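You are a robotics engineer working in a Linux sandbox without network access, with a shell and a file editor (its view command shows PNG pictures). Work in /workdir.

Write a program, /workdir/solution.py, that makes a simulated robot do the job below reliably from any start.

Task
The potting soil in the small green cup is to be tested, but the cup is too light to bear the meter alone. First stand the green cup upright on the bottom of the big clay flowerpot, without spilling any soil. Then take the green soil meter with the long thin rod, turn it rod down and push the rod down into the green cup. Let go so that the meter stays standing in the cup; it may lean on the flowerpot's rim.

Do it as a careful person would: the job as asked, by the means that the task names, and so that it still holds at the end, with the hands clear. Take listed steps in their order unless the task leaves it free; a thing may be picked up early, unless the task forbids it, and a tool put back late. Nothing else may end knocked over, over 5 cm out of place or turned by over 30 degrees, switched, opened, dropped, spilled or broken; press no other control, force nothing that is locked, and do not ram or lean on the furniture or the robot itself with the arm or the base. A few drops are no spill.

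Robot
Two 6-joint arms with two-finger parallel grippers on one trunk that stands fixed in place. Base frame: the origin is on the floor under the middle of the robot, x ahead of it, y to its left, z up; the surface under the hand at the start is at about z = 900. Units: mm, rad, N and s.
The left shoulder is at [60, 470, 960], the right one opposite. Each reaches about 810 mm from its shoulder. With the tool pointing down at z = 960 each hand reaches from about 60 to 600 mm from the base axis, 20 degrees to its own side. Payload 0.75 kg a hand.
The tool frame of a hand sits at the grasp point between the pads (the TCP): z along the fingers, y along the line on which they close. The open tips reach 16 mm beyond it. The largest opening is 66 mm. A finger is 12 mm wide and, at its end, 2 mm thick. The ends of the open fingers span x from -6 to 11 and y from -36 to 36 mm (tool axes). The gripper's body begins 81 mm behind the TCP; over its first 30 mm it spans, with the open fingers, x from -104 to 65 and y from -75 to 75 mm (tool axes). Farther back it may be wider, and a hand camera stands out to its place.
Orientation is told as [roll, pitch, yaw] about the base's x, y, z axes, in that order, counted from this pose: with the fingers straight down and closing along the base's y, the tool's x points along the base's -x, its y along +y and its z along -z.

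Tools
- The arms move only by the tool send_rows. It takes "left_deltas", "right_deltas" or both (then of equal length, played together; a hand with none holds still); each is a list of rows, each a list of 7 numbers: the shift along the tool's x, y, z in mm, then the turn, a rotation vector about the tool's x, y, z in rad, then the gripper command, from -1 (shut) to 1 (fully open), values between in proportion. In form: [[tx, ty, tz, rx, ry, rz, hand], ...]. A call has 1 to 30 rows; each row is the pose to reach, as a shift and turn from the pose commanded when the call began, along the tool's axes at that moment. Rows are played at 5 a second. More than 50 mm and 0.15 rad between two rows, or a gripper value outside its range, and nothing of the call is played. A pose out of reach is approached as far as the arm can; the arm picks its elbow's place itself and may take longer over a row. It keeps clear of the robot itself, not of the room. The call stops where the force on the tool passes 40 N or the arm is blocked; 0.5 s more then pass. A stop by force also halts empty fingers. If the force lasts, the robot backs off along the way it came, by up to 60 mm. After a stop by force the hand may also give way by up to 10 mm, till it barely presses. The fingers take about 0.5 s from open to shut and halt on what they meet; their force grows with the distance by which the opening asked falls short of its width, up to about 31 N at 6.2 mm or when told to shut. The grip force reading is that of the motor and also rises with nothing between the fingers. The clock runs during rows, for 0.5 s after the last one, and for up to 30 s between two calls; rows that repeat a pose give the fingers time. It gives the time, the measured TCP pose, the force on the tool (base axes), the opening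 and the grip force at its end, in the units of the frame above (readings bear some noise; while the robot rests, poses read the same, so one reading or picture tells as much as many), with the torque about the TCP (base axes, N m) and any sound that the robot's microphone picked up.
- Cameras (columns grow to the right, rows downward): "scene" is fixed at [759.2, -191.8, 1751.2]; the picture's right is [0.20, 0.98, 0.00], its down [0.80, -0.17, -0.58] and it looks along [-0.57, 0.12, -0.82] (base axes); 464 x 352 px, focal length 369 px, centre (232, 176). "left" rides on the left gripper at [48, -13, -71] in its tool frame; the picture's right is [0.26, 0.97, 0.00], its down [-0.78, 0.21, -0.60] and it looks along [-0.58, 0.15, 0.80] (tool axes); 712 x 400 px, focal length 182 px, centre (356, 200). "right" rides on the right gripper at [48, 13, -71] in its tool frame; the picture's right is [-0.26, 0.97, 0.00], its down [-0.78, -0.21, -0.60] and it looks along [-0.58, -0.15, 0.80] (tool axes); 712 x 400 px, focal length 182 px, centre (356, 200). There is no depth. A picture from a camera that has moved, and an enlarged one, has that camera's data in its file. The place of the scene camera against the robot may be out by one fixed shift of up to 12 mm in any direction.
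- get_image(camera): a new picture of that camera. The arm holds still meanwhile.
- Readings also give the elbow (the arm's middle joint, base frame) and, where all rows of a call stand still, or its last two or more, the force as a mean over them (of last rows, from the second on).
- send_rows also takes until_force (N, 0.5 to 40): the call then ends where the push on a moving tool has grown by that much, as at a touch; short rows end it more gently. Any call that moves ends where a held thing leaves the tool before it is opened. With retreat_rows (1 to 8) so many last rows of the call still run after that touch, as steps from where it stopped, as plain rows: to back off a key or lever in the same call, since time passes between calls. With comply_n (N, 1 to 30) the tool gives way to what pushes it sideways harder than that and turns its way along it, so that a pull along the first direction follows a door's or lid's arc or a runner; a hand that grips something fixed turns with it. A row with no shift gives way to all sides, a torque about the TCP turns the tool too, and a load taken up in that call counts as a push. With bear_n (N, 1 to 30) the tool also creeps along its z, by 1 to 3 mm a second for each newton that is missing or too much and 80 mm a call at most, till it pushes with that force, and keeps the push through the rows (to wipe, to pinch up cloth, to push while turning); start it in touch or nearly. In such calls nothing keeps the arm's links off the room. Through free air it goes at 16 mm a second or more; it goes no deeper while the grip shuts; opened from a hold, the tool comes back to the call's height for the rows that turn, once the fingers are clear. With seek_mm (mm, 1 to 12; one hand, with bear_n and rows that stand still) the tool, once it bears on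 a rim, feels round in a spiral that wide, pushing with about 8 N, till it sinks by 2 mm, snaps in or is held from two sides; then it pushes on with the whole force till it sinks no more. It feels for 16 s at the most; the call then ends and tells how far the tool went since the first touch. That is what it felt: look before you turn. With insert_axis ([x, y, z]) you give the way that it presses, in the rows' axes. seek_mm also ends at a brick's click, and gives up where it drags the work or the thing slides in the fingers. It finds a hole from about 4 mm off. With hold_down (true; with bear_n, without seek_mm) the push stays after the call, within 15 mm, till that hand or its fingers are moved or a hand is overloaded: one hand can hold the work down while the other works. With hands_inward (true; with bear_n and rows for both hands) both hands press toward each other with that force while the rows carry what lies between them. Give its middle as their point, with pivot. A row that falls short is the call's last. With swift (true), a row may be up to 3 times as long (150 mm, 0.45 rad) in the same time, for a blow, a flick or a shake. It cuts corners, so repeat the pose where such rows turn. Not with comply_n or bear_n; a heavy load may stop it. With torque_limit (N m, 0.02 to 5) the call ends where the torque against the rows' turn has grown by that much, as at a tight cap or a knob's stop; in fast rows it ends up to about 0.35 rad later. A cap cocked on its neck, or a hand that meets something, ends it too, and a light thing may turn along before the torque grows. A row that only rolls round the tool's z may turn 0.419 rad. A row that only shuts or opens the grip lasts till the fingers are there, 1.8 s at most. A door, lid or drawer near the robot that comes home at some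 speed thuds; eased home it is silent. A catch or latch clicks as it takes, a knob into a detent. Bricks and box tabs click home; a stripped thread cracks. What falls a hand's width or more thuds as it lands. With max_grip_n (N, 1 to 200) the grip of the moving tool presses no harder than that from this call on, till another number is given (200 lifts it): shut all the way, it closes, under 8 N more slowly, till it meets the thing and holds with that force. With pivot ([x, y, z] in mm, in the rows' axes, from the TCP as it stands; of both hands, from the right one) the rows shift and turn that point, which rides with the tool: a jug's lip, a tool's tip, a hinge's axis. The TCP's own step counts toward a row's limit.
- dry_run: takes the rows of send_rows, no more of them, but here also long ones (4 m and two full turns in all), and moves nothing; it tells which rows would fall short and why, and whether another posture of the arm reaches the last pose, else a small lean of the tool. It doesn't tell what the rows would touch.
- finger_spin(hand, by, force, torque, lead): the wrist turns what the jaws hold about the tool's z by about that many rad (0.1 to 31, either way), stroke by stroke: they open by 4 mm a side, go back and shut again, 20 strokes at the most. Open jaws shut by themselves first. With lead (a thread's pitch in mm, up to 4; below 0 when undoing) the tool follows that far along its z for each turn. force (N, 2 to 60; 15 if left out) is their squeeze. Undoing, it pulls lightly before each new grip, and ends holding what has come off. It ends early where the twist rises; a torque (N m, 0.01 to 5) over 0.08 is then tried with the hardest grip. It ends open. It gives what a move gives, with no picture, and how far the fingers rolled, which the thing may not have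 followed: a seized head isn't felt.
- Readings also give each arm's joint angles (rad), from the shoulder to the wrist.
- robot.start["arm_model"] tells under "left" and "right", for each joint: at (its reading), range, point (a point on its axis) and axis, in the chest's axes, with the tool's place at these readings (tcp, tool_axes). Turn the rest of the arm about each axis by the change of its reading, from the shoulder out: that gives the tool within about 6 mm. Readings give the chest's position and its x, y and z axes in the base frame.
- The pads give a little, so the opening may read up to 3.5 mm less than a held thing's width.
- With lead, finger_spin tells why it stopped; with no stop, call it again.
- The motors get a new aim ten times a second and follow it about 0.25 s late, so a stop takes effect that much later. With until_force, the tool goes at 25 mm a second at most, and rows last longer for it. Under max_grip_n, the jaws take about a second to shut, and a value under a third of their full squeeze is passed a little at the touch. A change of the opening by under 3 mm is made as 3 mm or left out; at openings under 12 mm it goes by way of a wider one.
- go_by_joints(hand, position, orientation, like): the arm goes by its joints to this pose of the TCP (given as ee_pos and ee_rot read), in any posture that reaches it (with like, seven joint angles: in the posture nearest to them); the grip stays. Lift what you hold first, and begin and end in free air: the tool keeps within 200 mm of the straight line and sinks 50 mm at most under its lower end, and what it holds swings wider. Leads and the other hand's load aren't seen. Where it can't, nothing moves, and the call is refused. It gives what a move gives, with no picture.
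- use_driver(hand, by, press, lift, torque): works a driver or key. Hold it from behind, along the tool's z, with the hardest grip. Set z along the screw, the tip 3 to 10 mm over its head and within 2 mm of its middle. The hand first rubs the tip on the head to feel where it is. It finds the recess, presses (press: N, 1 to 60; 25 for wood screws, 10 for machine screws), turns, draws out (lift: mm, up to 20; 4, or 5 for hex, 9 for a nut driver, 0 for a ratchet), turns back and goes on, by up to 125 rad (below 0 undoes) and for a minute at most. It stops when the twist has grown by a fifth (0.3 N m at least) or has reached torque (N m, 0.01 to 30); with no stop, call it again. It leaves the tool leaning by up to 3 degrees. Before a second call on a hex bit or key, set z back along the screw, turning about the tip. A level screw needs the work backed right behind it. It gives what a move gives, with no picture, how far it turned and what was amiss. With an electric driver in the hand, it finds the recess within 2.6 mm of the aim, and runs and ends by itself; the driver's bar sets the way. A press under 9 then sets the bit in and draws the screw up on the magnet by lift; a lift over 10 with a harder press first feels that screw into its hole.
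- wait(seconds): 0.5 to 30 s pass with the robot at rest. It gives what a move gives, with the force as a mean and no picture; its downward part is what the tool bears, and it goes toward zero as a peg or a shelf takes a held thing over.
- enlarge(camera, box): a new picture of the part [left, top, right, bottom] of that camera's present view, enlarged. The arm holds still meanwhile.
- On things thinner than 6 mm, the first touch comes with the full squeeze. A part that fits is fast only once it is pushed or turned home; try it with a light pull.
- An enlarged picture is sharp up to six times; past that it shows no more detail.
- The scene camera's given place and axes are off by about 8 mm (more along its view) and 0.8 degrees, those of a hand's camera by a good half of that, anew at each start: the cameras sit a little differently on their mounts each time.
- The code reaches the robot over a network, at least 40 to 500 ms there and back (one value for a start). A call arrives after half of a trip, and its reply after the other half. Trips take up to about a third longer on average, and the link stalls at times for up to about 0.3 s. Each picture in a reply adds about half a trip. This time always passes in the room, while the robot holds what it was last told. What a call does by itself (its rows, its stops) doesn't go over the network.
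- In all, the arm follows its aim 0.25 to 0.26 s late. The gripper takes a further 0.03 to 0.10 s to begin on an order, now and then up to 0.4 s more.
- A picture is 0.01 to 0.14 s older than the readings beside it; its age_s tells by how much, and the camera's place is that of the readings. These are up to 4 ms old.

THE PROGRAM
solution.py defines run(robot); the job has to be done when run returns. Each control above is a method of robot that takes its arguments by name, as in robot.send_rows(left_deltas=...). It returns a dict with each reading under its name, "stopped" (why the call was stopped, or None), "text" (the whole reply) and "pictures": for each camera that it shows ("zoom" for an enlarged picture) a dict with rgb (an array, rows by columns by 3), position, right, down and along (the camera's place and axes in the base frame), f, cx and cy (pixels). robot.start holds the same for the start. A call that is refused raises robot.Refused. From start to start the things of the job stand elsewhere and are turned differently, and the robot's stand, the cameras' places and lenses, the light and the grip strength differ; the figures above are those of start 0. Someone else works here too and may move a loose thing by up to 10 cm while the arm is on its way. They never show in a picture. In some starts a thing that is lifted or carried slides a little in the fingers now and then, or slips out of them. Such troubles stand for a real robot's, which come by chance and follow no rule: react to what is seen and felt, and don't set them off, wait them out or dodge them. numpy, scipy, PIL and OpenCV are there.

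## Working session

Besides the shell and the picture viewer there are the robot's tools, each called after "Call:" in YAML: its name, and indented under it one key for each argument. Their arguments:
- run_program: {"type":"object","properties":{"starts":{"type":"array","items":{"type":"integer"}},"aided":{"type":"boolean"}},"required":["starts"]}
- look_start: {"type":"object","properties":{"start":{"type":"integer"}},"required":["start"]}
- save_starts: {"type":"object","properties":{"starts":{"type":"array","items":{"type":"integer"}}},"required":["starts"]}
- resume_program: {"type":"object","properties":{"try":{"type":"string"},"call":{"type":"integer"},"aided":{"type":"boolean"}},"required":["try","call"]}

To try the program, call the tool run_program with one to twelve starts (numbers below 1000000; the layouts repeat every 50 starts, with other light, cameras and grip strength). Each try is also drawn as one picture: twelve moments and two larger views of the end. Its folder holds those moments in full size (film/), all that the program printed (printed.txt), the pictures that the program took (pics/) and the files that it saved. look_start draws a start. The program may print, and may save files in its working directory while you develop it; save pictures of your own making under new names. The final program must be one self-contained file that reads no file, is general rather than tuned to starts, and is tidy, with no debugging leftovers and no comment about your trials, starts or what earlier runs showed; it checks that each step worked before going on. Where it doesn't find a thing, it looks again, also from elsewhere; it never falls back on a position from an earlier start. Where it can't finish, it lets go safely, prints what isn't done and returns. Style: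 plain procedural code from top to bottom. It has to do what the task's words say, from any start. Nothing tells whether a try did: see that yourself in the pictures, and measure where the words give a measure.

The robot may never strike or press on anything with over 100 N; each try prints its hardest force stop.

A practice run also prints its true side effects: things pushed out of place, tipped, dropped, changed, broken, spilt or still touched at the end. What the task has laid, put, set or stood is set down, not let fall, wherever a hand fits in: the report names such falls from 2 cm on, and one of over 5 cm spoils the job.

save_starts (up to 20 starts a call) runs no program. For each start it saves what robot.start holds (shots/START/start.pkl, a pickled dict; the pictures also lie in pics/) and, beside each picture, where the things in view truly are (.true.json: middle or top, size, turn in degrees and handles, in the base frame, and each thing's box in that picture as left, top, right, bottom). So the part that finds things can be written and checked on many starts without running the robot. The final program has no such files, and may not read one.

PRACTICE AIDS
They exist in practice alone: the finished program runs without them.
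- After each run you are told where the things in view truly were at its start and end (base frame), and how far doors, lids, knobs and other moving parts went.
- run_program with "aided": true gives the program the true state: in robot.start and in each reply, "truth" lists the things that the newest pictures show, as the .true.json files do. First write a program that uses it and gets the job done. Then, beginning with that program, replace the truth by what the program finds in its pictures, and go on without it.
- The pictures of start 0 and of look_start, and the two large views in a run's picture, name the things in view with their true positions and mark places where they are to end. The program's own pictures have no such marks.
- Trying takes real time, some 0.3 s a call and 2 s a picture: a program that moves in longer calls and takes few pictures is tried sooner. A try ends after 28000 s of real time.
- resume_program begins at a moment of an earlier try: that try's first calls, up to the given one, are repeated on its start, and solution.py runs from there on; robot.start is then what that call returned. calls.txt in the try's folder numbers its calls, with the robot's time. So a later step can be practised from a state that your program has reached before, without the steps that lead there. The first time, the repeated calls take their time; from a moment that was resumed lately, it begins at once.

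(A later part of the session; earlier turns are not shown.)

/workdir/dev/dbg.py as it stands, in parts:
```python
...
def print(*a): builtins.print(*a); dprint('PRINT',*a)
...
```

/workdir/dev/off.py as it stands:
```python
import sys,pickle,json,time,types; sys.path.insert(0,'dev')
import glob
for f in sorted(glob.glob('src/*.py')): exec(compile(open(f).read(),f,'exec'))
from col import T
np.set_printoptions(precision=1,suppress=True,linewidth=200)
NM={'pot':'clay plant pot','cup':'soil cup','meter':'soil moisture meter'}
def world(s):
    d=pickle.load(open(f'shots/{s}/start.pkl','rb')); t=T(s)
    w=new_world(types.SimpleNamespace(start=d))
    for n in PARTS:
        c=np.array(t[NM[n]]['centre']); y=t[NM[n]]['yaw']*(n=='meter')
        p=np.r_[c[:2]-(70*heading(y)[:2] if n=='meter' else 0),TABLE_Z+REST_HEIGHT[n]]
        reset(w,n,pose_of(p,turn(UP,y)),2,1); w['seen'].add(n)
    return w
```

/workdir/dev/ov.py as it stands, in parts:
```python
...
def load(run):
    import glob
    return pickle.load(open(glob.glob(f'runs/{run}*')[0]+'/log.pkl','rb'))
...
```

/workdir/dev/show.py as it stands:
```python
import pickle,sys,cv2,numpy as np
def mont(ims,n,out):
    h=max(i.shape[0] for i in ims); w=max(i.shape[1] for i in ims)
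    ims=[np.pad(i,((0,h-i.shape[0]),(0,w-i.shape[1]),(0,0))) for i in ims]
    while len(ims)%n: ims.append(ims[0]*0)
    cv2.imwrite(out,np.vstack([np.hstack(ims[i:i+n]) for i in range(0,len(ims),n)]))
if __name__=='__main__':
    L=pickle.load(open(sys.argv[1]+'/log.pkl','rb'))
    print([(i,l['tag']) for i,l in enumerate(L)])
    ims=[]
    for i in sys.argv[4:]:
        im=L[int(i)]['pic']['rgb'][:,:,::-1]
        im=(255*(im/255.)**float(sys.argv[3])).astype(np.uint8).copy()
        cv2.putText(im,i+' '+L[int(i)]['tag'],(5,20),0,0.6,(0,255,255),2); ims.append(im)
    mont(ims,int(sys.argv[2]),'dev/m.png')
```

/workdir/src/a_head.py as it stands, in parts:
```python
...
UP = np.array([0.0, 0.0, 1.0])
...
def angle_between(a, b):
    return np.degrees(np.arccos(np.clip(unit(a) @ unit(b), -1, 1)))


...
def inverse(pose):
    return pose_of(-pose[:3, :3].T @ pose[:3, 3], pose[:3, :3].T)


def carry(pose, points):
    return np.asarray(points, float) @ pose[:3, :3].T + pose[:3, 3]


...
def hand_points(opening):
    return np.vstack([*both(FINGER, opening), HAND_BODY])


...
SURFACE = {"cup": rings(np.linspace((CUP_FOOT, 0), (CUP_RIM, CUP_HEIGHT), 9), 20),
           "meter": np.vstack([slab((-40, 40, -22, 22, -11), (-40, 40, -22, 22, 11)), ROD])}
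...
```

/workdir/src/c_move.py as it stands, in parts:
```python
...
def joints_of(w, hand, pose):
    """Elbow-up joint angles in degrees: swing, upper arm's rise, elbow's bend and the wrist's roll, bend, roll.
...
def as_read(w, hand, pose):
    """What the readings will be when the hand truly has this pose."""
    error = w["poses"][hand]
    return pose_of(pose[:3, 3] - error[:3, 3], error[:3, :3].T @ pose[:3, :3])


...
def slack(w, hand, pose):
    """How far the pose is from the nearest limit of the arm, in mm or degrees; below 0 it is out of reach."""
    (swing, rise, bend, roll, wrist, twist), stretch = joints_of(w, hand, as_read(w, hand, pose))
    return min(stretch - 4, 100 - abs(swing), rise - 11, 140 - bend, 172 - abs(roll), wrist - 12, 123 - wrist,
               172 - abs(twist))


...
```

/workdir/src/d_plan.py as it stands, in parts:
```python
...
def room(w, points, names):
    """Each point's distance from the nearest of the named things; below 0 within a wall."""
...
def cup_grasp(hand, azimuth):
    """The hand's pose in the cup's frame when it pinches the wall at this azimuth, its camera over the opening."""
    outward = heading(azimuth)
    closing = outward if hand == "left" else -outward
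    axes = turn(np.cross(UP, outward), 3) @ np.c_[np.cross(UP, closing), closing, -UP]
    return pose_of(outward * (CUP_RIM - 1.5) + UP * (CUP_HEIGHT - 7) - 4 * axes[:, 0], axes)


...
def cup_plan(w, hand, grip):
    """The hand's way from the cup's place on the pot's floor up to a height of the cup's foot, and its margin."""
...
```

```bash
cd /workdir; cat > dev/t7.py <<'EOF'
exec(open('dev/off.py').read())
import ov
L=ov.load(sys.argv[1]); l=[l for l in L if l['n']==int(sys.argv[2])][0]
w=dict(l['after']); h='left'; g=cup_grasp(h,0); way,m=cup_plan(w,h,g); pot=w['poses']['pot'][:3,3]; print(m)
for p in way:
    f=p@inverse(g); print('    ',f[:3,3]-pot,f'tilt {angle_between(f[:3,2],UP):.1f} slack {slack(w,h,p):.1f} room {room(w,carry(p,hand_points(10)),["pot"]).min():.1f} {room(w,carry(f,SURFACE["cup"]),["pot"]).min():.1f}',joints_of(w,h,as_read(w,h,p))[0])
EOF
python3 dev/t7.py 013_start14 4; python3 dev/ov.py 013_start14 3 3 4 30 31 33 35 >/dev/null
```

```text
Traceback (most recent call last):
  File "/workdir/dev/t7.py", line 4, in <module>
    w=dict(l['after']); h='left'; g=cup_grasp(h,0); way,m=cup_plan(w,h,g); pot=w['poses']['pot'][:3,3]; print(m)
                                                          ~~~~~~~~^^^^^^^
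  File "src/d_plan.py", line 114, in cup_plan
    own, other = arm_of(w, hand)[0] - floor, arm_of(w, OTHER_HAND[hand])[0] - floor
                 ~~~~~~^^^^^^^^^
  File "src/c_move.py", line 31, in arm_of
    start = w["robot"].start
            ~^^^^^^^^^
KeyError: 'robot'
```

View /workdir/dev/m.png

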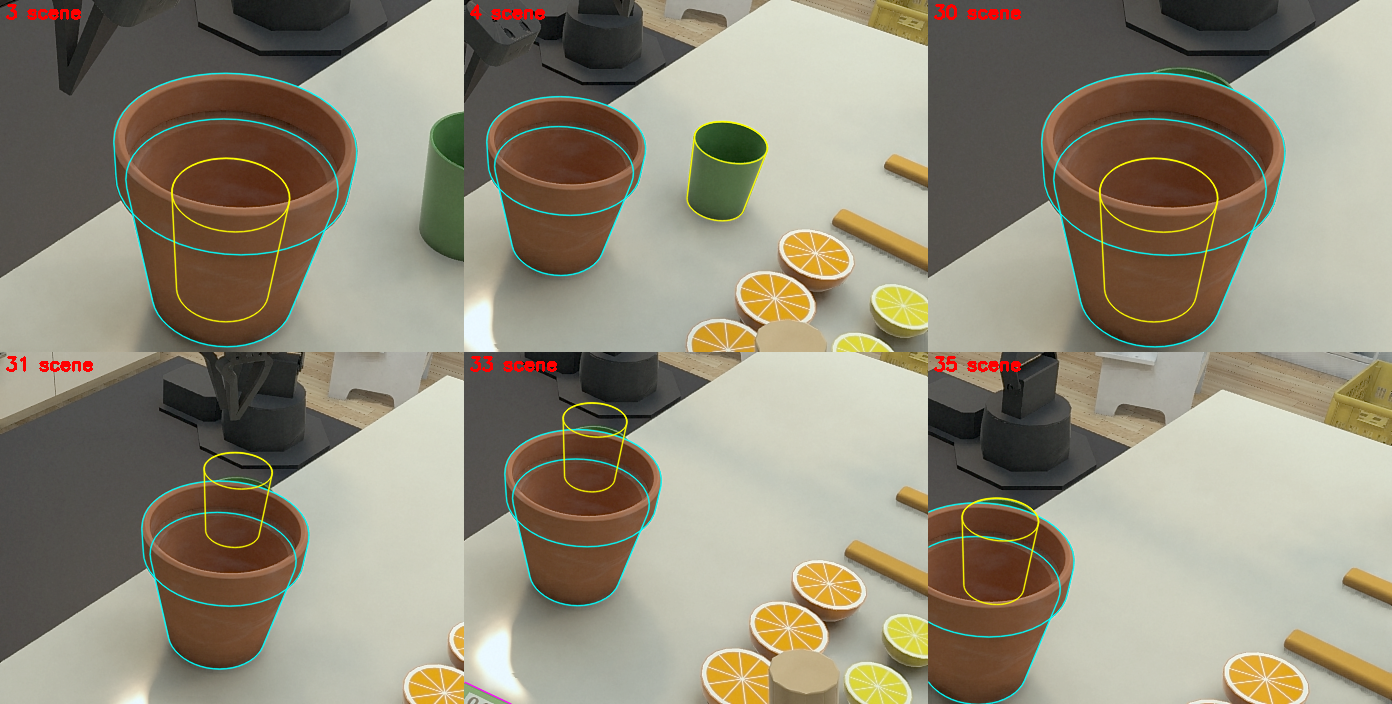

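```bash
cd /workdir && ls && wc -l src/*.py dev/dbg.py && cat src/a_head.py src/b_see.py
```

```text
build.sh
dev
pics
runs
shots
solution.py
src
start0
  152 src/a_head.py
  367 src/b_see.py
  116 src/c_move.py
  234 src/d_plan.py
  348 src/e_steps.py
   65 dev/dbg.py
 1282 total
"""Stand the cup of soil in the flowerpot, then stand the soil meter in the cup.

Lengths are in mm, poses are 4 x 4 matrices. Every picture is used to fit the outlines of the known shapes.
The fits feed one running estimate of where the things are and how far the hands and the cameras lie off
their readings. The moves are planned against that estimate and checked in new pictures.
"""
import cv2
import numpy as np
from scipy.optimize import least_squares
from scipy.spatial.transform import Rotation

HANDS = ("left", "right")
OTHER_HAND = {"left": "right", "right": "left"}
TABLE_Z = 900.0
WORK_AREA = ((190, 610), (-470, 520))
FREE_X = (-80.0, 605.0)
FULL_OPENING, CUP_RELEASE = 66.0, 10.0
PICK_OPENING = {"cup": 30.0, "meter": FULL_OPENING}
FIRM_DEPTH = {"cup": 9.0, "meter": 4.0}
UP = np.array([0.0, 0.0, 1.0])
TOOL_DOWN = np.diag([-1.0, 1.0, -1.0])

# Pot and cup have their origin in the middle of their foot. The meter has it in the middle of its housing,
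# with x toward the rod's tip and z out of the display.
POT_HEIGHT, POT_FLOOR, POT_BORE = 140.0, 8.0, 69.5
CUP_HEIGHT, CUP_FLOOR, CUP_FOOT, CUP_RIM = 87.0, 4.0, 32.6, 39.0
WALLS = {"pot": (([8, 104, 112, 140], [45, 62, 67, POT_BORE]), ([0, 104, 107, 140], [50, 69, 76, 77.5])),
         "cup": (([0, CUP_HEIGHT], [CUP_FOOT - 3, CUP_RIM - 3]), ([0, CUP_HEIGHT], [CUP_FOOT, CUP_RIM]))}
HOUSING = np.array([40.0, 22.0, 11.0])
ROD_TIP = 180.0


# ---------------------------------------------------------------- geometry

def unit(v):
    return np.asarray(v, float) / (np.linalg.norm(v) + 1e-12)


def heading(degrees):
    return np.array([np.cos(np.radians(degrees)), np.sin(np.radians(degrees)), 0.0])


def bearing(v):
    return np.degrees(np.arctan2(v[1], v[0]))


def turn(axis, degrees):
    return cv2.Rodrigues(unit(axis) * np.radians(degrees))[0]


def rotation_vector(matrix):
    return Rotation.from_matrix(matrix).as_rotvec()


def angle_between(a, b):
    return np.degrees(np.arccos(np.clip(unit(a) @ unit(b), -1, 1)))


def pose_of(position=(0, 0, 0), axes=np.eye(3)):
    pose = np.eye(4)
    pose[:3, :3], pose[:3, 3] = axes, position
    return pose


def inverse(pose):
    return pose_of(-pose[:3, :3].T @ pose[:3, 3], pose[:3, :3].T)


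def carry(pose, points):
    return np.asarray(points, float) @ pose[:3, :3].T + pose[:3, 3]


def shifted(pose, by):
    return pose_of(pose[:3, 3] + by, pose[:3, :3])


def backed(pose, by):
    return shifted(pose, -by * pose[:3, 2])


def nudged(pose, change):
    """The pose shifted by change[:3] and turned about its own origin by the rotation vector change[3:]."""
    return pose_of(pose[:3, 3] + change[:3], cv2.Rodrigues(np.array(change[3:], float))[0] @ pose[:3, :3])


def difference(start, end):
    return np.r_[end[:3, 3] - start[:3, 3], rotation_vector(end[:3, :3] @ start[:3, :3].T)]


def apart(a, b):
    """Distance and angle in degrees between two poses."""
    change = difference(a, b)
    return np.linalg.norm(change[:3]), np.degrees(np.linalg.norm(change[3:]))


# ---------------------------------------------------------------- shapes

def rings(profile, count=48):
    a = np.linspace(0, 2 * np.pi, count, endpoint=False)
    return np.vstack([np.c_[r * np.cos(a), r * np.sin(a), np.full(count, z)] for r, z in profile])


def grid(xs, ys, zs):
    return np.array([[x, y, z] for x in xs for y in ys for z in zs], float)


def rounded_box(half, radius):
    ball = rings([(radius * np.cos(a), radius * np.sin(a)) for a in np.radians(np.arange(-90, 91, 18))], 20)
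    return np.vstack([ball[(ball * corner >= -1e-6).all(1)] + corner * (half - radius)
                      for corner in grid((-1, 1), (-1, 1), (-1, 1))])


def slab(*sections):
    """Points along the edges of a body given by cross-sections (x from, x to, y from, y to, z)."""
    corners = np.array([[(x0, y0, z), (x1, y0, z), (x1, y1, z), (x0, y1, z)] for x0, x1, y0, y1, z in sections], float)
    starts, ends = np.vstack([*corners, *corners[:-1]]), np.vstack([*np.roll(corners, 1, 1), *corners[1:]])
    return np.vstack([np.linspace(a, b, 2 + int(np.linalg.norm(b - a) / 9))[:-1] for a, b in zip(starts, ends)])


def both(finger, opening):
    return [(finger + [0, opening / 2, 0]) * [1, side, 1] for side in (1, -1)]


def hand_points(opening):
    return np.vstack([*both(FINGER, opening), HAND_BODY])


PADS = np.array([4.0, 0.0, 10.0])
FINGER_END = np.vstack([grid((-0.7, 9.1), (0, 1.5), [16]), grid((-16.4, 14), [4.1], [-30]),
                        grid((-15, 18.7), [20.6], [-30])])
FINGER = slab((-2, 9, 0, 2, 16), (-18, 19, 4, 21, -30), (-28, 29, 7, 26, -52), (-20, 21, 7, 27, -62),
              (-20, 21, 7, 27, -75))
HAND_BODY = np.vstack([slab((-22, 22, -77, 77, -75), (-30, 30, -77, 77, -104)),
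                       slab((42, 65, -24, 24, -71), (20, 65, -24, 24, -95)),
                       slab((-108, -62, -25, 25, -98), (-118, -35, -25, 25, -145)),
                       slab((-42, 25, -32, 32, -88), (-35, 35, -35, 35, -235))])

# A thing's outline is the union of the convex hulls of its parts; its filling is used to search for it.
PARTS = {"pot": [rings([(48.5, 0), (50, 2), (69.5, 106.7)]),
                 rings([(74, 106.7), (76, 109.7), (77.5, 137.4), (77, POT_HEIGHT)])],
         "cup": [rings([(CUP_FOOT, 0), (CUP_RIM, CUP_HEIGHT)]), rings([(CUP_RIM, CUP_HEIGHT)])],
         "meter": [rounded_box(HOUSING, 6.0)]}
FILLING = {"pot": rings([(44, 6), (52, 45), (60, 85), (71, 132), (35, 132)], 12),
           "cup": rings([(28, 4), (31, 42), (34, 82), (15, 82)], 10),
           "meter": grid(np.linspace(-35, 35, 6), (-18, 18), (-3, 9))}
ROD = grid(np.linspace(HOUSING[0] + 8, ROD_TIP, 20), [0], [0])
SURFACE = {"cup": rings(np.linspace((CUP_FOOT, 0), (CUP_RIM, CUP_HEIGHT), 9), 20),
           "meter": np.vstack([slab((-40, 40, -22, 22, -11), (-40, 40, -22, 22, 11)), ROD])}
TIP_FRAME = pose_of((ROD_TIP, 0, 0), turn((0, 1, 0), -90))
POT_MOUTH = rings([(POT_BORE, POT_HEIGHT)])
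COLOUR = {"pot": "clay", "cup": "green", "meter": "green"}
REST_HEIGHT = {"pot": 0.0, "cup": 0.0, "meter": HOUSING[2]}


# ---------------------------------------------------------------- the estimate

BLOCKS = ("scene", "left", "right", "left camera", "right camera", "pot", "cup", "meter")


def block(name):
    return slice(6 * BLOCKS.index(name), 6 * BLOCKS.index(name) + 6)


def variances(mm, degrees):
    return np.diag(np.r_[np.broadcast_to(mm, 3), np.radians(np.broadcast_to(degrees, 3))] ** 2)


def loosen(w, name, mm, degrees):
    w["cov"][block(name), block(name)] += variances(mm, degrees)


def reset(w, name, pose, mm, degrees):
    w["poses"][name] = pose
    w["cov"][block(name), :] = w["cov"][:, block(name)] = 0
    loosen(w, name, mm, degrees)


def read_pose(w, hand):
    axes = Rotation.from_euler("xyz", w["readings"][hand + "_ee_rot"]).as_matrix() @ TOOL_DOWN
    return pose_of(w["readings"][hand + "_ee_pos"], axes)


def hand_pose(w, hand, poses=None):
    """Where the hand truly is: its reading plus its estimated error."""
    error, read = (poses or w["poses"])[hand], w["read"][hand]
    return pose_of(read[:3, 3] + error[:3, 3], error[:3, :3] @ read[:3, :3])


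def thing_pose(w, name, poses=None):
    """A held thing is kept in the frame of its hand, any other in the base frame."""
    pose, hand = (poses or w["poses"])[name], w["holder"].get(name)
    return hand_pose(w, hand, poses) @ pose if hand else pose


def camera_pose(w, camera, poses=None):
    poses = poses or w["poses"]
    return poses["scene"] if camera == "scene" else hand_pose(w, camera, poses) @ poses[camera + " camera"]


def take_readings(w, reply):
    """Keep the newest readings. A hand's error changes with its posture, so a move makes it less certain."""
    w["readings"].update({key: value for key, value in reply.items() if key.startswith(HANDS)})
    for hand in HANDS:
        read = read_pose(w, hand)
        mm, degrees = apart(w["read"].get(hand, read), read)
        loosen(w, hand, np.sqrt(0.03 * mm + 0.1 * degrees), np.sqrt(0.002 * mm + 0.02 * degrees))
        w["read"][hand] = read
    return reply


def new_world(robot):
    w = {"robot": robot, "readings": {}, "read": {}, "poses": {}, "cov": np.zeros((6 * len(BLOCKS),) * 2),
         "holder": {}, "seen": set(), "light": {}, "opening": dict.fromkeys(HANDS, FULL_OPENING)}
    take_readings(w, robot.start)
    for camera, picture in robot.start["pictures"].items():
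        told = pose_of(picture["position"], np.c_[picture["right"], picture["down"], picture["along"]])
        told[:3, :3] = Rotation.from_matrix(told[:3, :3]).as_matrix()
        w["light"][camera] = table_colour(picture["rgb"])
        if camera == "scene":
            reset(w, "scene", told, 10, 0.7)
        else:
            reset(w, camera, np.eye(4), 5, 2.5)
            reset(w, camera + " camera", inverse(w["read"][camera]) @ told, 5, 0.4)
    for name in PARTS:
        reset(w, name, pose_of(), 1000, 90)
    return w


# ---------------------------------------------------------------- pictures

def chroma(rgb):
    smooth = cv2.GaussianBlur(rgb.astype(np.float32), (0, 0), 0.8) + 4
    return smooth, np.log(smooth[..., 1] / smooth[..., 0]), np.log(smooth[..., 1] / smooth[..., 2])


def table_colour(rgb):
    """Colour cast and brightness of the pale worktop, against which all colours are judged."""
    smooth, over_red, over_blue = chroma(rgb)
    bright = smooth[..., 1] > 0.65 * np.percentile(smooth[..., 1], 90)
    pale = bright & (smooth.max(2) < 252) & (abs(over_red + 0.07) < 0.15) & (abs(over_blue - 0.18) < 0.18)
    pale = pale if pale.sum() > 500 else bright
    return np.median(over_red[pale]), np.median(over_blue[pale]), np.percentile(smooth[..., 1][bright], 60)


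def make_view(w, camera, picture):
    """A picture with its colour masks."""
    smooth, over_red, over_blue = chroma(picture["rgb"])
    red_cast, blue_cast, brightness = w["light"][camera]
    over_red, over_blue = over_red - red_cast, over_blue - blue_cast
    red, green, blue = np.moveaxis(smooth, 2, 0)
    view = {"camera": camera, "rgb": picture["rgb"], "f": picture["f"], "centre": (picture["cx"], picture["cy"]),
            "green": (over_red > 0.05) & (over_blue > 0.08) & (over_red + over_blue / 2 > 0.2) & (green > blue + 6),
            "clay": (over_red < -0.34) & (over_blue > 0.05) & (over_blue < 0.85) & (red > green + 14),
            "pale": (abs(over_red) < 0.11) & (abs(over_blue) < 0.22) & (green > 0.4 * brightness)}
    view["dark"] = (smooth.max(2) < 0.52 * brightness) & ~view["green"] & (over_red > -0.25)
    around = cv2.morphologyEx(blue, cv2.MORPH_CLOSE, np.ones((15, 15), np.uint8))
    view["rod"] = (blue < 0.75 * around) & (over_red < -0.12)
    view["fingers"] = np.zeros_like(view["dark"])
    if camera != "scene":
        fingers = both(FINGER, w["readings"][camera + "_grip_width"])
        shape = drawn(view, [carry(inverse(w["poses"][camera + " camera"]), finger) for finger in fingers])
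        view["fingers"] = grown(shape, 15) & ~view["green"] & ~view["pale"] & (over_red > -0.34)
    return view


def project(view, points):
    """Pixel places of points given in the camera's frame."""
    return view["f"] * points[..., :2] / np.maximum(points[..., 2:], 5.0) + view["centre"]


def drawn(view, parts):
    """The mask that convex parts, given in the camera's frame, cover."""
    mask = np.zeros(view["rgb"].shape[:2], np.uint8)
    for part in parts:
        pixels = np.clip(project(view, part) - 0.5, -9000, 9000)
        cv2.fillConvexPoly(mask, cv2.convexHull(np.round(pixels).astype(np.int32)), 1)
    return mask > 0


def grown(mask, size):
    return cv2.dilate(mask.astype(np.uint8), np.ones((size, size), np.uint8)) > 0


def in_view(w, view, name, parts, poses=None):
    """Parts of a thing in the camera's frame."""
    seen_from = inverse(camera_pose(w, view["camera"], poses)) @ thing_pose(w, name, poses)
    return [carry(seen_from, part) for part in parts]


def sample(image, pixels, outside=0):
    at = np.floor(pixels).astype(int)
    inside = (at >= 0).all(-1) & (at < image.shape[1::-1]).all(-1)
    return np.where(inside, image[at[..., 1] * inside, at[..., 0] * inside], outside)


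def share(w, view, mask, points):
    """The share of some points of the room that show within a mask."""
    return sample(mask, project(view, carry(inverse(camera_pose(w, view["camera"])), points))).mean()


def near_edge(w, view):
    """How far ahead the pale worktop begins."""
    xs = np.arange(140, 340, 4)
    pale = np.array([share(w, view, view["pale"], grid([x], range(-500, 600, 10), [TABLE_Z])) for x in xs])
    steps = pale[4:] - pale[:-4]
    return int(xs[3 + np.argmax(steps > 0.6 * steps.max())])


def edge_points(view, colour, hiding):
    """Sub-pixel border points of a colour and their normals, without those that border on a hiding colour."""
    mask = cv2.morphologyEx(view[colour].astype(np.uint8), cv2.MORPH_OPEN, np.ones((3, 3), np.uint8))
    borders = [b for b in cv2.findContours(mask, cv2.RETR_EXTERNAL, cv2.CHAIN_APPROX_NONE)[0] if len(b) > 20]
    at = np.vstack([b[:, 0] for b in borders] + [np.zeros((0, 2), int)])
    at = at[(at > 3).all(1) & (at < np.array(mask.shape[::-1]) - 4).all(1)]
    if not len(at):
        return np.zeros((0, 2)), np.zeros((0, 2))
    filled = cv2.drawContours(np.zeros(mask.shape, np.float32), borders, -1, 1, -1)
    down, right = np.gradient(cv2.GaussianBlur(filled, (0, 0), 2.0))
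    normals = -np.c_[right[at[:, 1], at[:, 0]], down[at[:, 1], at[:, 0]]]
    normals /= np.linalg.norm(normals, axis=1, keepdims=True) + 1e-9
    steps = np.arange(-2.5, 3.6, 0.5)
    across = (at[:, None] + steps[:, None] * normals[:, None]).astype(np.float32)
    colours = cv2.remap(view["rgb"].astype(np.float32), across[..., 0], across[..., 1], cv2.INTER_LINEAR)
    contrast = colours[:, :1] - colours[:, -1:]
    inside = np.clip(((colours - colours[:, -1:]) * contrast).sum(2) / ((contrast ** 2).sum(2) + 1e-6), 0, 1)
    points = at + 0.5 + (steps[0] + 0.5 * (inside.sum(1) - 0.5))[:, None] * normals
    keep = np.linalg.norm(contrast[:, 0], axis=1) > 15
    for other in hiding:
        keep &= sample(view[other], points + 4 * normals) == 0
    return points[keep], normals[keep]


def outline_distance(view, parts, points, inner=False):
    """How far pixels lie outside the outline of some convex parts, the outline's normal there, and the blend of
    the parts' corners that makes the outline there. With inner, a part's outline also counts within another part."""
    each, pixels, first = np.arange(len(points)), project(view, np.vstack(parts)), 0
    distances, normals, blends = [], [], np.zeros((len(parts), len(points), len(pixels)))
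    for part, blend in zip(parts, blends):
        hull = first + cv2.convexHull(pixels[first:first + len(part)].astype(np.float32), returnPoints=False)[:, 0]
        corners, first = pixels[hull], first + len(part)
        sides = np.roll(corners, -1, 0) - corners
        lengths = np.linalg.norm(sides, axis=1) + 1e-9
        outward = sides[:, ::-1] * [1, -1] / lengths[:, None]
        beyond = points @ outward.T - (corners * outward).sum(1)
        side = beyond.argmax(1)
        along = np.clip(((points - corners[side]) * sides[side]).sum(1) / lengths[side] ** 2, 0, 1)
        blend[each, hull[side]], blend[each, np.roll(hull, -1)[side]] = 1 - along, along
        distances.append(beyond[each, side])
        normals.append(outward[side])
    nearest = np.argmin(np.abs(distances) if inner else distances, 0)
    return np.array(distances)[nearest, each], np.array(normals)[nearest, each], blends[nearest, each]


def fit_outline(w, view, names, parts_at, edges, gate, blur):
    """One iterated Kalman update of the named blocks, which lays an outline on the edge points near it.

    Nothing is stored: the result holds the new poses and covariance and tells how well they fit.
    """
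    prior = np.linalg.inv(w["cov"])
    columns = np.concatenate([np.arange(len(prior))[block(name)] for name in names])
    change, inner = np.zeros(len(prior)), "cup" in names
    pixels = project(view, np.vstack(parts_at(w["poses"])))
    about = ((edges[0] > pixels.min(0) - 2 * gate) & (edges[0] < pixels.max(0) + 2 * gate)).all(1)
    points, normals = edges[0][about], edges[1][about]

    def changed(by, which):
        return {**w["poses"], **{name: nudged(w["poses"][name], by[block(name)]) for name in which}}

    for width in np.r_[np.geomspace(gate, 4 * blur, 9), 4 * blur, 4 * blur]:
        parts = parts_at(changed(change, names))
        gaps, outward, blends = outline_distance(view, parts, points, inner)
        near = np.flatnonzero((abs(gaps) < width) & ((outward * normals).sum(1) > 0.7))
        if len(near) < 15:
            return None
        pixels, slopes = project(view, np.vstack(parts)), np.zeros((len(near), len(prior)))
        for column in columns:
            moved = project(view, np.vstack(parts_at(changed(change + 1e-4 * np.eye(len(prior))[column], names))))
            slopes[:, column] = (blends[near] @ (pixels - moved) * outward[near]).sum(1) / 1e-4
        noise = max(blur, width / 8) ** 2 * max(1, len(near) / 25)
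        weighted = slopes.T / (noise * (1 + (3 * gaps[near] / width) ** 2))
        information = prior + weighted @ slopes
        change = change - np.linalg.solve(information, weighted @ gaps[near] + prior @ change)
    poses, cov = changed(change, BLOCKS), np.linalg.inv(information)
    gaps, outward, _ = outline_distance(view, parts_at(poses), points, inner)
    facing = (outward * normals).sum(1) > 0.7
    hits = np.sum(facing & (abs(gaps) < 2.5 * blur))
    return {"poses": poses, "cov": (cov + cov.T) / 2, "surprise": change @ prior @ change, "hits": hits,
            "agreement": hits / max(1, np.sum(facing & (abs(gaps) < 14 * blur)))}


def calibrate_camera(w, view):
    """Find where a hand's camera truly sits, from the outline of the open fingers."""
    mount = view["camera"] + " camera"
    fingers = both(FINGER_END, w["readings"][view["camera"] + "_grip_width"])
    points, normals = edge_points(view, "dark", [])
    tips = project(view, carry(inverse(w["poses"][mount]), [finger[:4].mean(0) for finger in fingers]))
    near = np.linalg.norm(points[:, None] - tips, axis=2).min(1) < 0.45 * np.linalg.norm(tips[0] - tips[1])
    fit = fit_outline(w, view, [mount], lambda poses: [carry(inverse(poses[mount]), f) for f in fingers],
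                      (points[near], normals[near]), 30, 0.4)
    if fit is None or fit["hits"] < 120 or fit["agreement"] < 0.7:
        return False
    w.update(poses=fit["poses"], cov=fit["cov"])
    return True


def hidden(view, name):
    """The pixels where something else may stand in front of the thing."""
    return view["dark"] | view["green" if name == "pot" else "clay"]


def search(w, view, name):
    """The place on the worktop where the thing would best explain the picture, or None."""
    to_camera = inverse(camera_pose(w, view["camera"]))
    wanted = view[COLOUR[name]].copy()
    if name == "meter" and "cup" in w["seen"]:
        wanted &= ~grown(drawn(view, in_view(w, view, "cup", PARTS["cup"])), 7)
    worth = np.where(wanted, 1.0, np.where(hidden(view, name), 0.0, -0.6))
    places = grid(np.arange(*WORK_AREA[0], 6), np.arange(*WORK_AREA[1], 6), [TABLE_Z + REST_HEIGHT[name]])
    places = places[sample(grown(wanted, 31), project(view, carry(to_camera, places + FILLING[name].mean(0)))) > 0]
    rod = cv2.GaussianBlur(grown(view["rod"], 5).astype(np.float32), (0, 0), 1.5)
    best, best_score = None, 0.0
    for yaw in range(0, 360, 4) if name == "meter" else [0]:
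        axes = turn(UP, yaw)
        inner = carry(to_camera, places[:, None] + FILLING[name] @ axes.T)
        score = (sample(worth, project(view, inner)) / np.maximum(inner[..., 2], 30) ** 2).mean(1)
        if name == "meter":
            score *= 0.2 + sample(rod, project(view, carry(to_camera, places[:, None] + ROD @ axes.T))).mean(1)
        if len(score) and score.max() > best_score:
            best, best_score = pose_of(places[score.argmax()], axes), score.max()
    return best


def fit_thing(w, view, name, gate):
    """Fit a thing near where it is expected. The fit, or None if the picture doesn't bear it out."""
    names = {name, view["camera"], w["holder"].get(name)} - {None}
    scale = view["f"] / max(in_view(w, view, name, PARTS[name])[0][:, 2].mean(), 40)
    points, normals = edge_points(view, COLOUR[name], ["fingers", "green"] if name == "pot" else ["fingers"])
    if name != "pot" and "pot" in w["seen"] and len(points):
        pot = in_view(w, view, "pot", PARTS["pot"] + [POT_MOUTH])
        clear = abs(outline_distance(view, pot, points, True)[0]) > 1 + 2 * scale
        points, normals = points[clear], normals[clear]
    other, own = {"cup": "meter", "meter": "cup"}.get(name), np.ones_like(view["dark"])
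    if other in w["seen"] and in_view(w, view, other, PARTS[other])[0][:, 2].min() > 20:
        own = ~grown(drawn(view, in_view(w, view, other, PARTS[other])), 5)
        points, normals = points[sample(own, points) > 0], normals[sample(own, points) > 0]
    fit = fit_outline(w, view, names, lambda poses: in_view(w, view, name, PARTS[name], poses), (points, normals),
                      max(gate * scale, 4), max(0.4, 0.35 * scale))
    if fit is None:
        return None
    shape = drawn(view, in_view(w, view, name, PARTS[name], fit["poses"]))
    around = grown(shape, 5 + 2 * int(5 * scale)) & ~grown(shape, 3 + 2 * int(1.5 * scale)) & own
    fit["cover"] = np.sum(shape & view[COLOUR[name]]) / max(1, np.sum(shape & ~hidden(view, name)))
    fit["leak"] = np.sum(around & view[COLOUR[name]]) / max(1, np.sum(around))
    sharp = fit["hits"] > max(30, 50 * scale) and fit["agreement"] > 0.6
    return fit if sharp and fit["cover"] > 0.55 and fit["leak"] < 0.22 and fit["surprise"] < 25 else None


def track(w, view, name, gate=20):
    """Update the estimate if the thing shows about where it is expected."""
    fit = fit_thing(w, view, name, gate) if name in w["seen"] else None
    if fit:
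        w.update(poses=fit["poses"], cov=fit["cov"])
    return bool(fit)


def supposing(w):
    """A copy of the estimate to try something on."""
    return {**w, "poses": dict(w["poses"]), "cov": w["cov"].copy(), "holder": dict(w["holder"]), "seen": set(w["seen"])}


def try_at(w, view, name, pose, mm, degrees, gate=14):
    """Adopt a new place for a thing that isn't held if the picture bears it out."""
    trial = supposing(w)
    trial["holder"][name] = None
    trial["seen"].add(name)
    reset(trial, name, pose, mm, degrees)
    if not track(trial, view, name, gate):
        return False
    w.update(trial)
    return True


def locate(w, view, name):
    """Update the estimate of a thing on the worktop, which may have been moved since it was last seen."""
    loosen(w, name, (0.7, 0.7, 0), (0, 0, 0.5 * (name == "meter")))
    if track(w, view, name):
        return True
    place = search(w, view, name)
    return place is not None and try_at(w, view, name, place, (30, 30, 0.3), (0.1, 0.1, 0.1 + 15 * (name == "meter")))


def allow_turn(w, name, about, mm, degrees):
    """Loosen a thing for shifts and for turns about a point, all in the frame in which it is kept."""
    lever = np.eye(6)
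    lever[:3, 3:] = np.cross(np.eye(3), w["poses"][name][:3, 3] - about).T
    w["cov"][block(name), block(name)] += lever @ variances(mm, degrees) @ lever.T


def grip_depth(name, pose):
    """How far the pads are within the edges of a thing that has this pose in the hand; below 0 they are off it."""
    pads = carry(inverse(pose), PADS)
    if name == "cup":
        return min(CUP_HEIGHT - pads[2], 22 - 3 * abs(np.hypot(*pads[:2]) - CUP_RIM + 2))
    return min((HOUSING - abs(pads))[:2].min(), HOUSING[2] - pads[2])


def in_fingers(w, view, name):
    """Update where a thing sits in the fingers: as before, slid a little or swung round. False if it isn't there."""
    best, most = None, 0
    for mm, degrees, gate, weight in ((0.3, 0.3, 2, 1.0), ((4, 0.5, 4), (1, 3, 1), 15, 0.85),
                                      ((8, 1, 8), (3, 20, 3), 30, 0.75)):
        trial = supposing(w)
        allow_turn(trial, name, PADS, mm, degrees)
        fit = fit_thing(trial, view, name, gate)
        if fit and grip_depth(name, fit["poses"][name]) > -7 and weight * fit["hits"] > most:
            best, most = fit, weight * fit["hits"]
    if best:
        w.update(poses=best["poses"], cov=best["cov"])
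    return bool(best)
```

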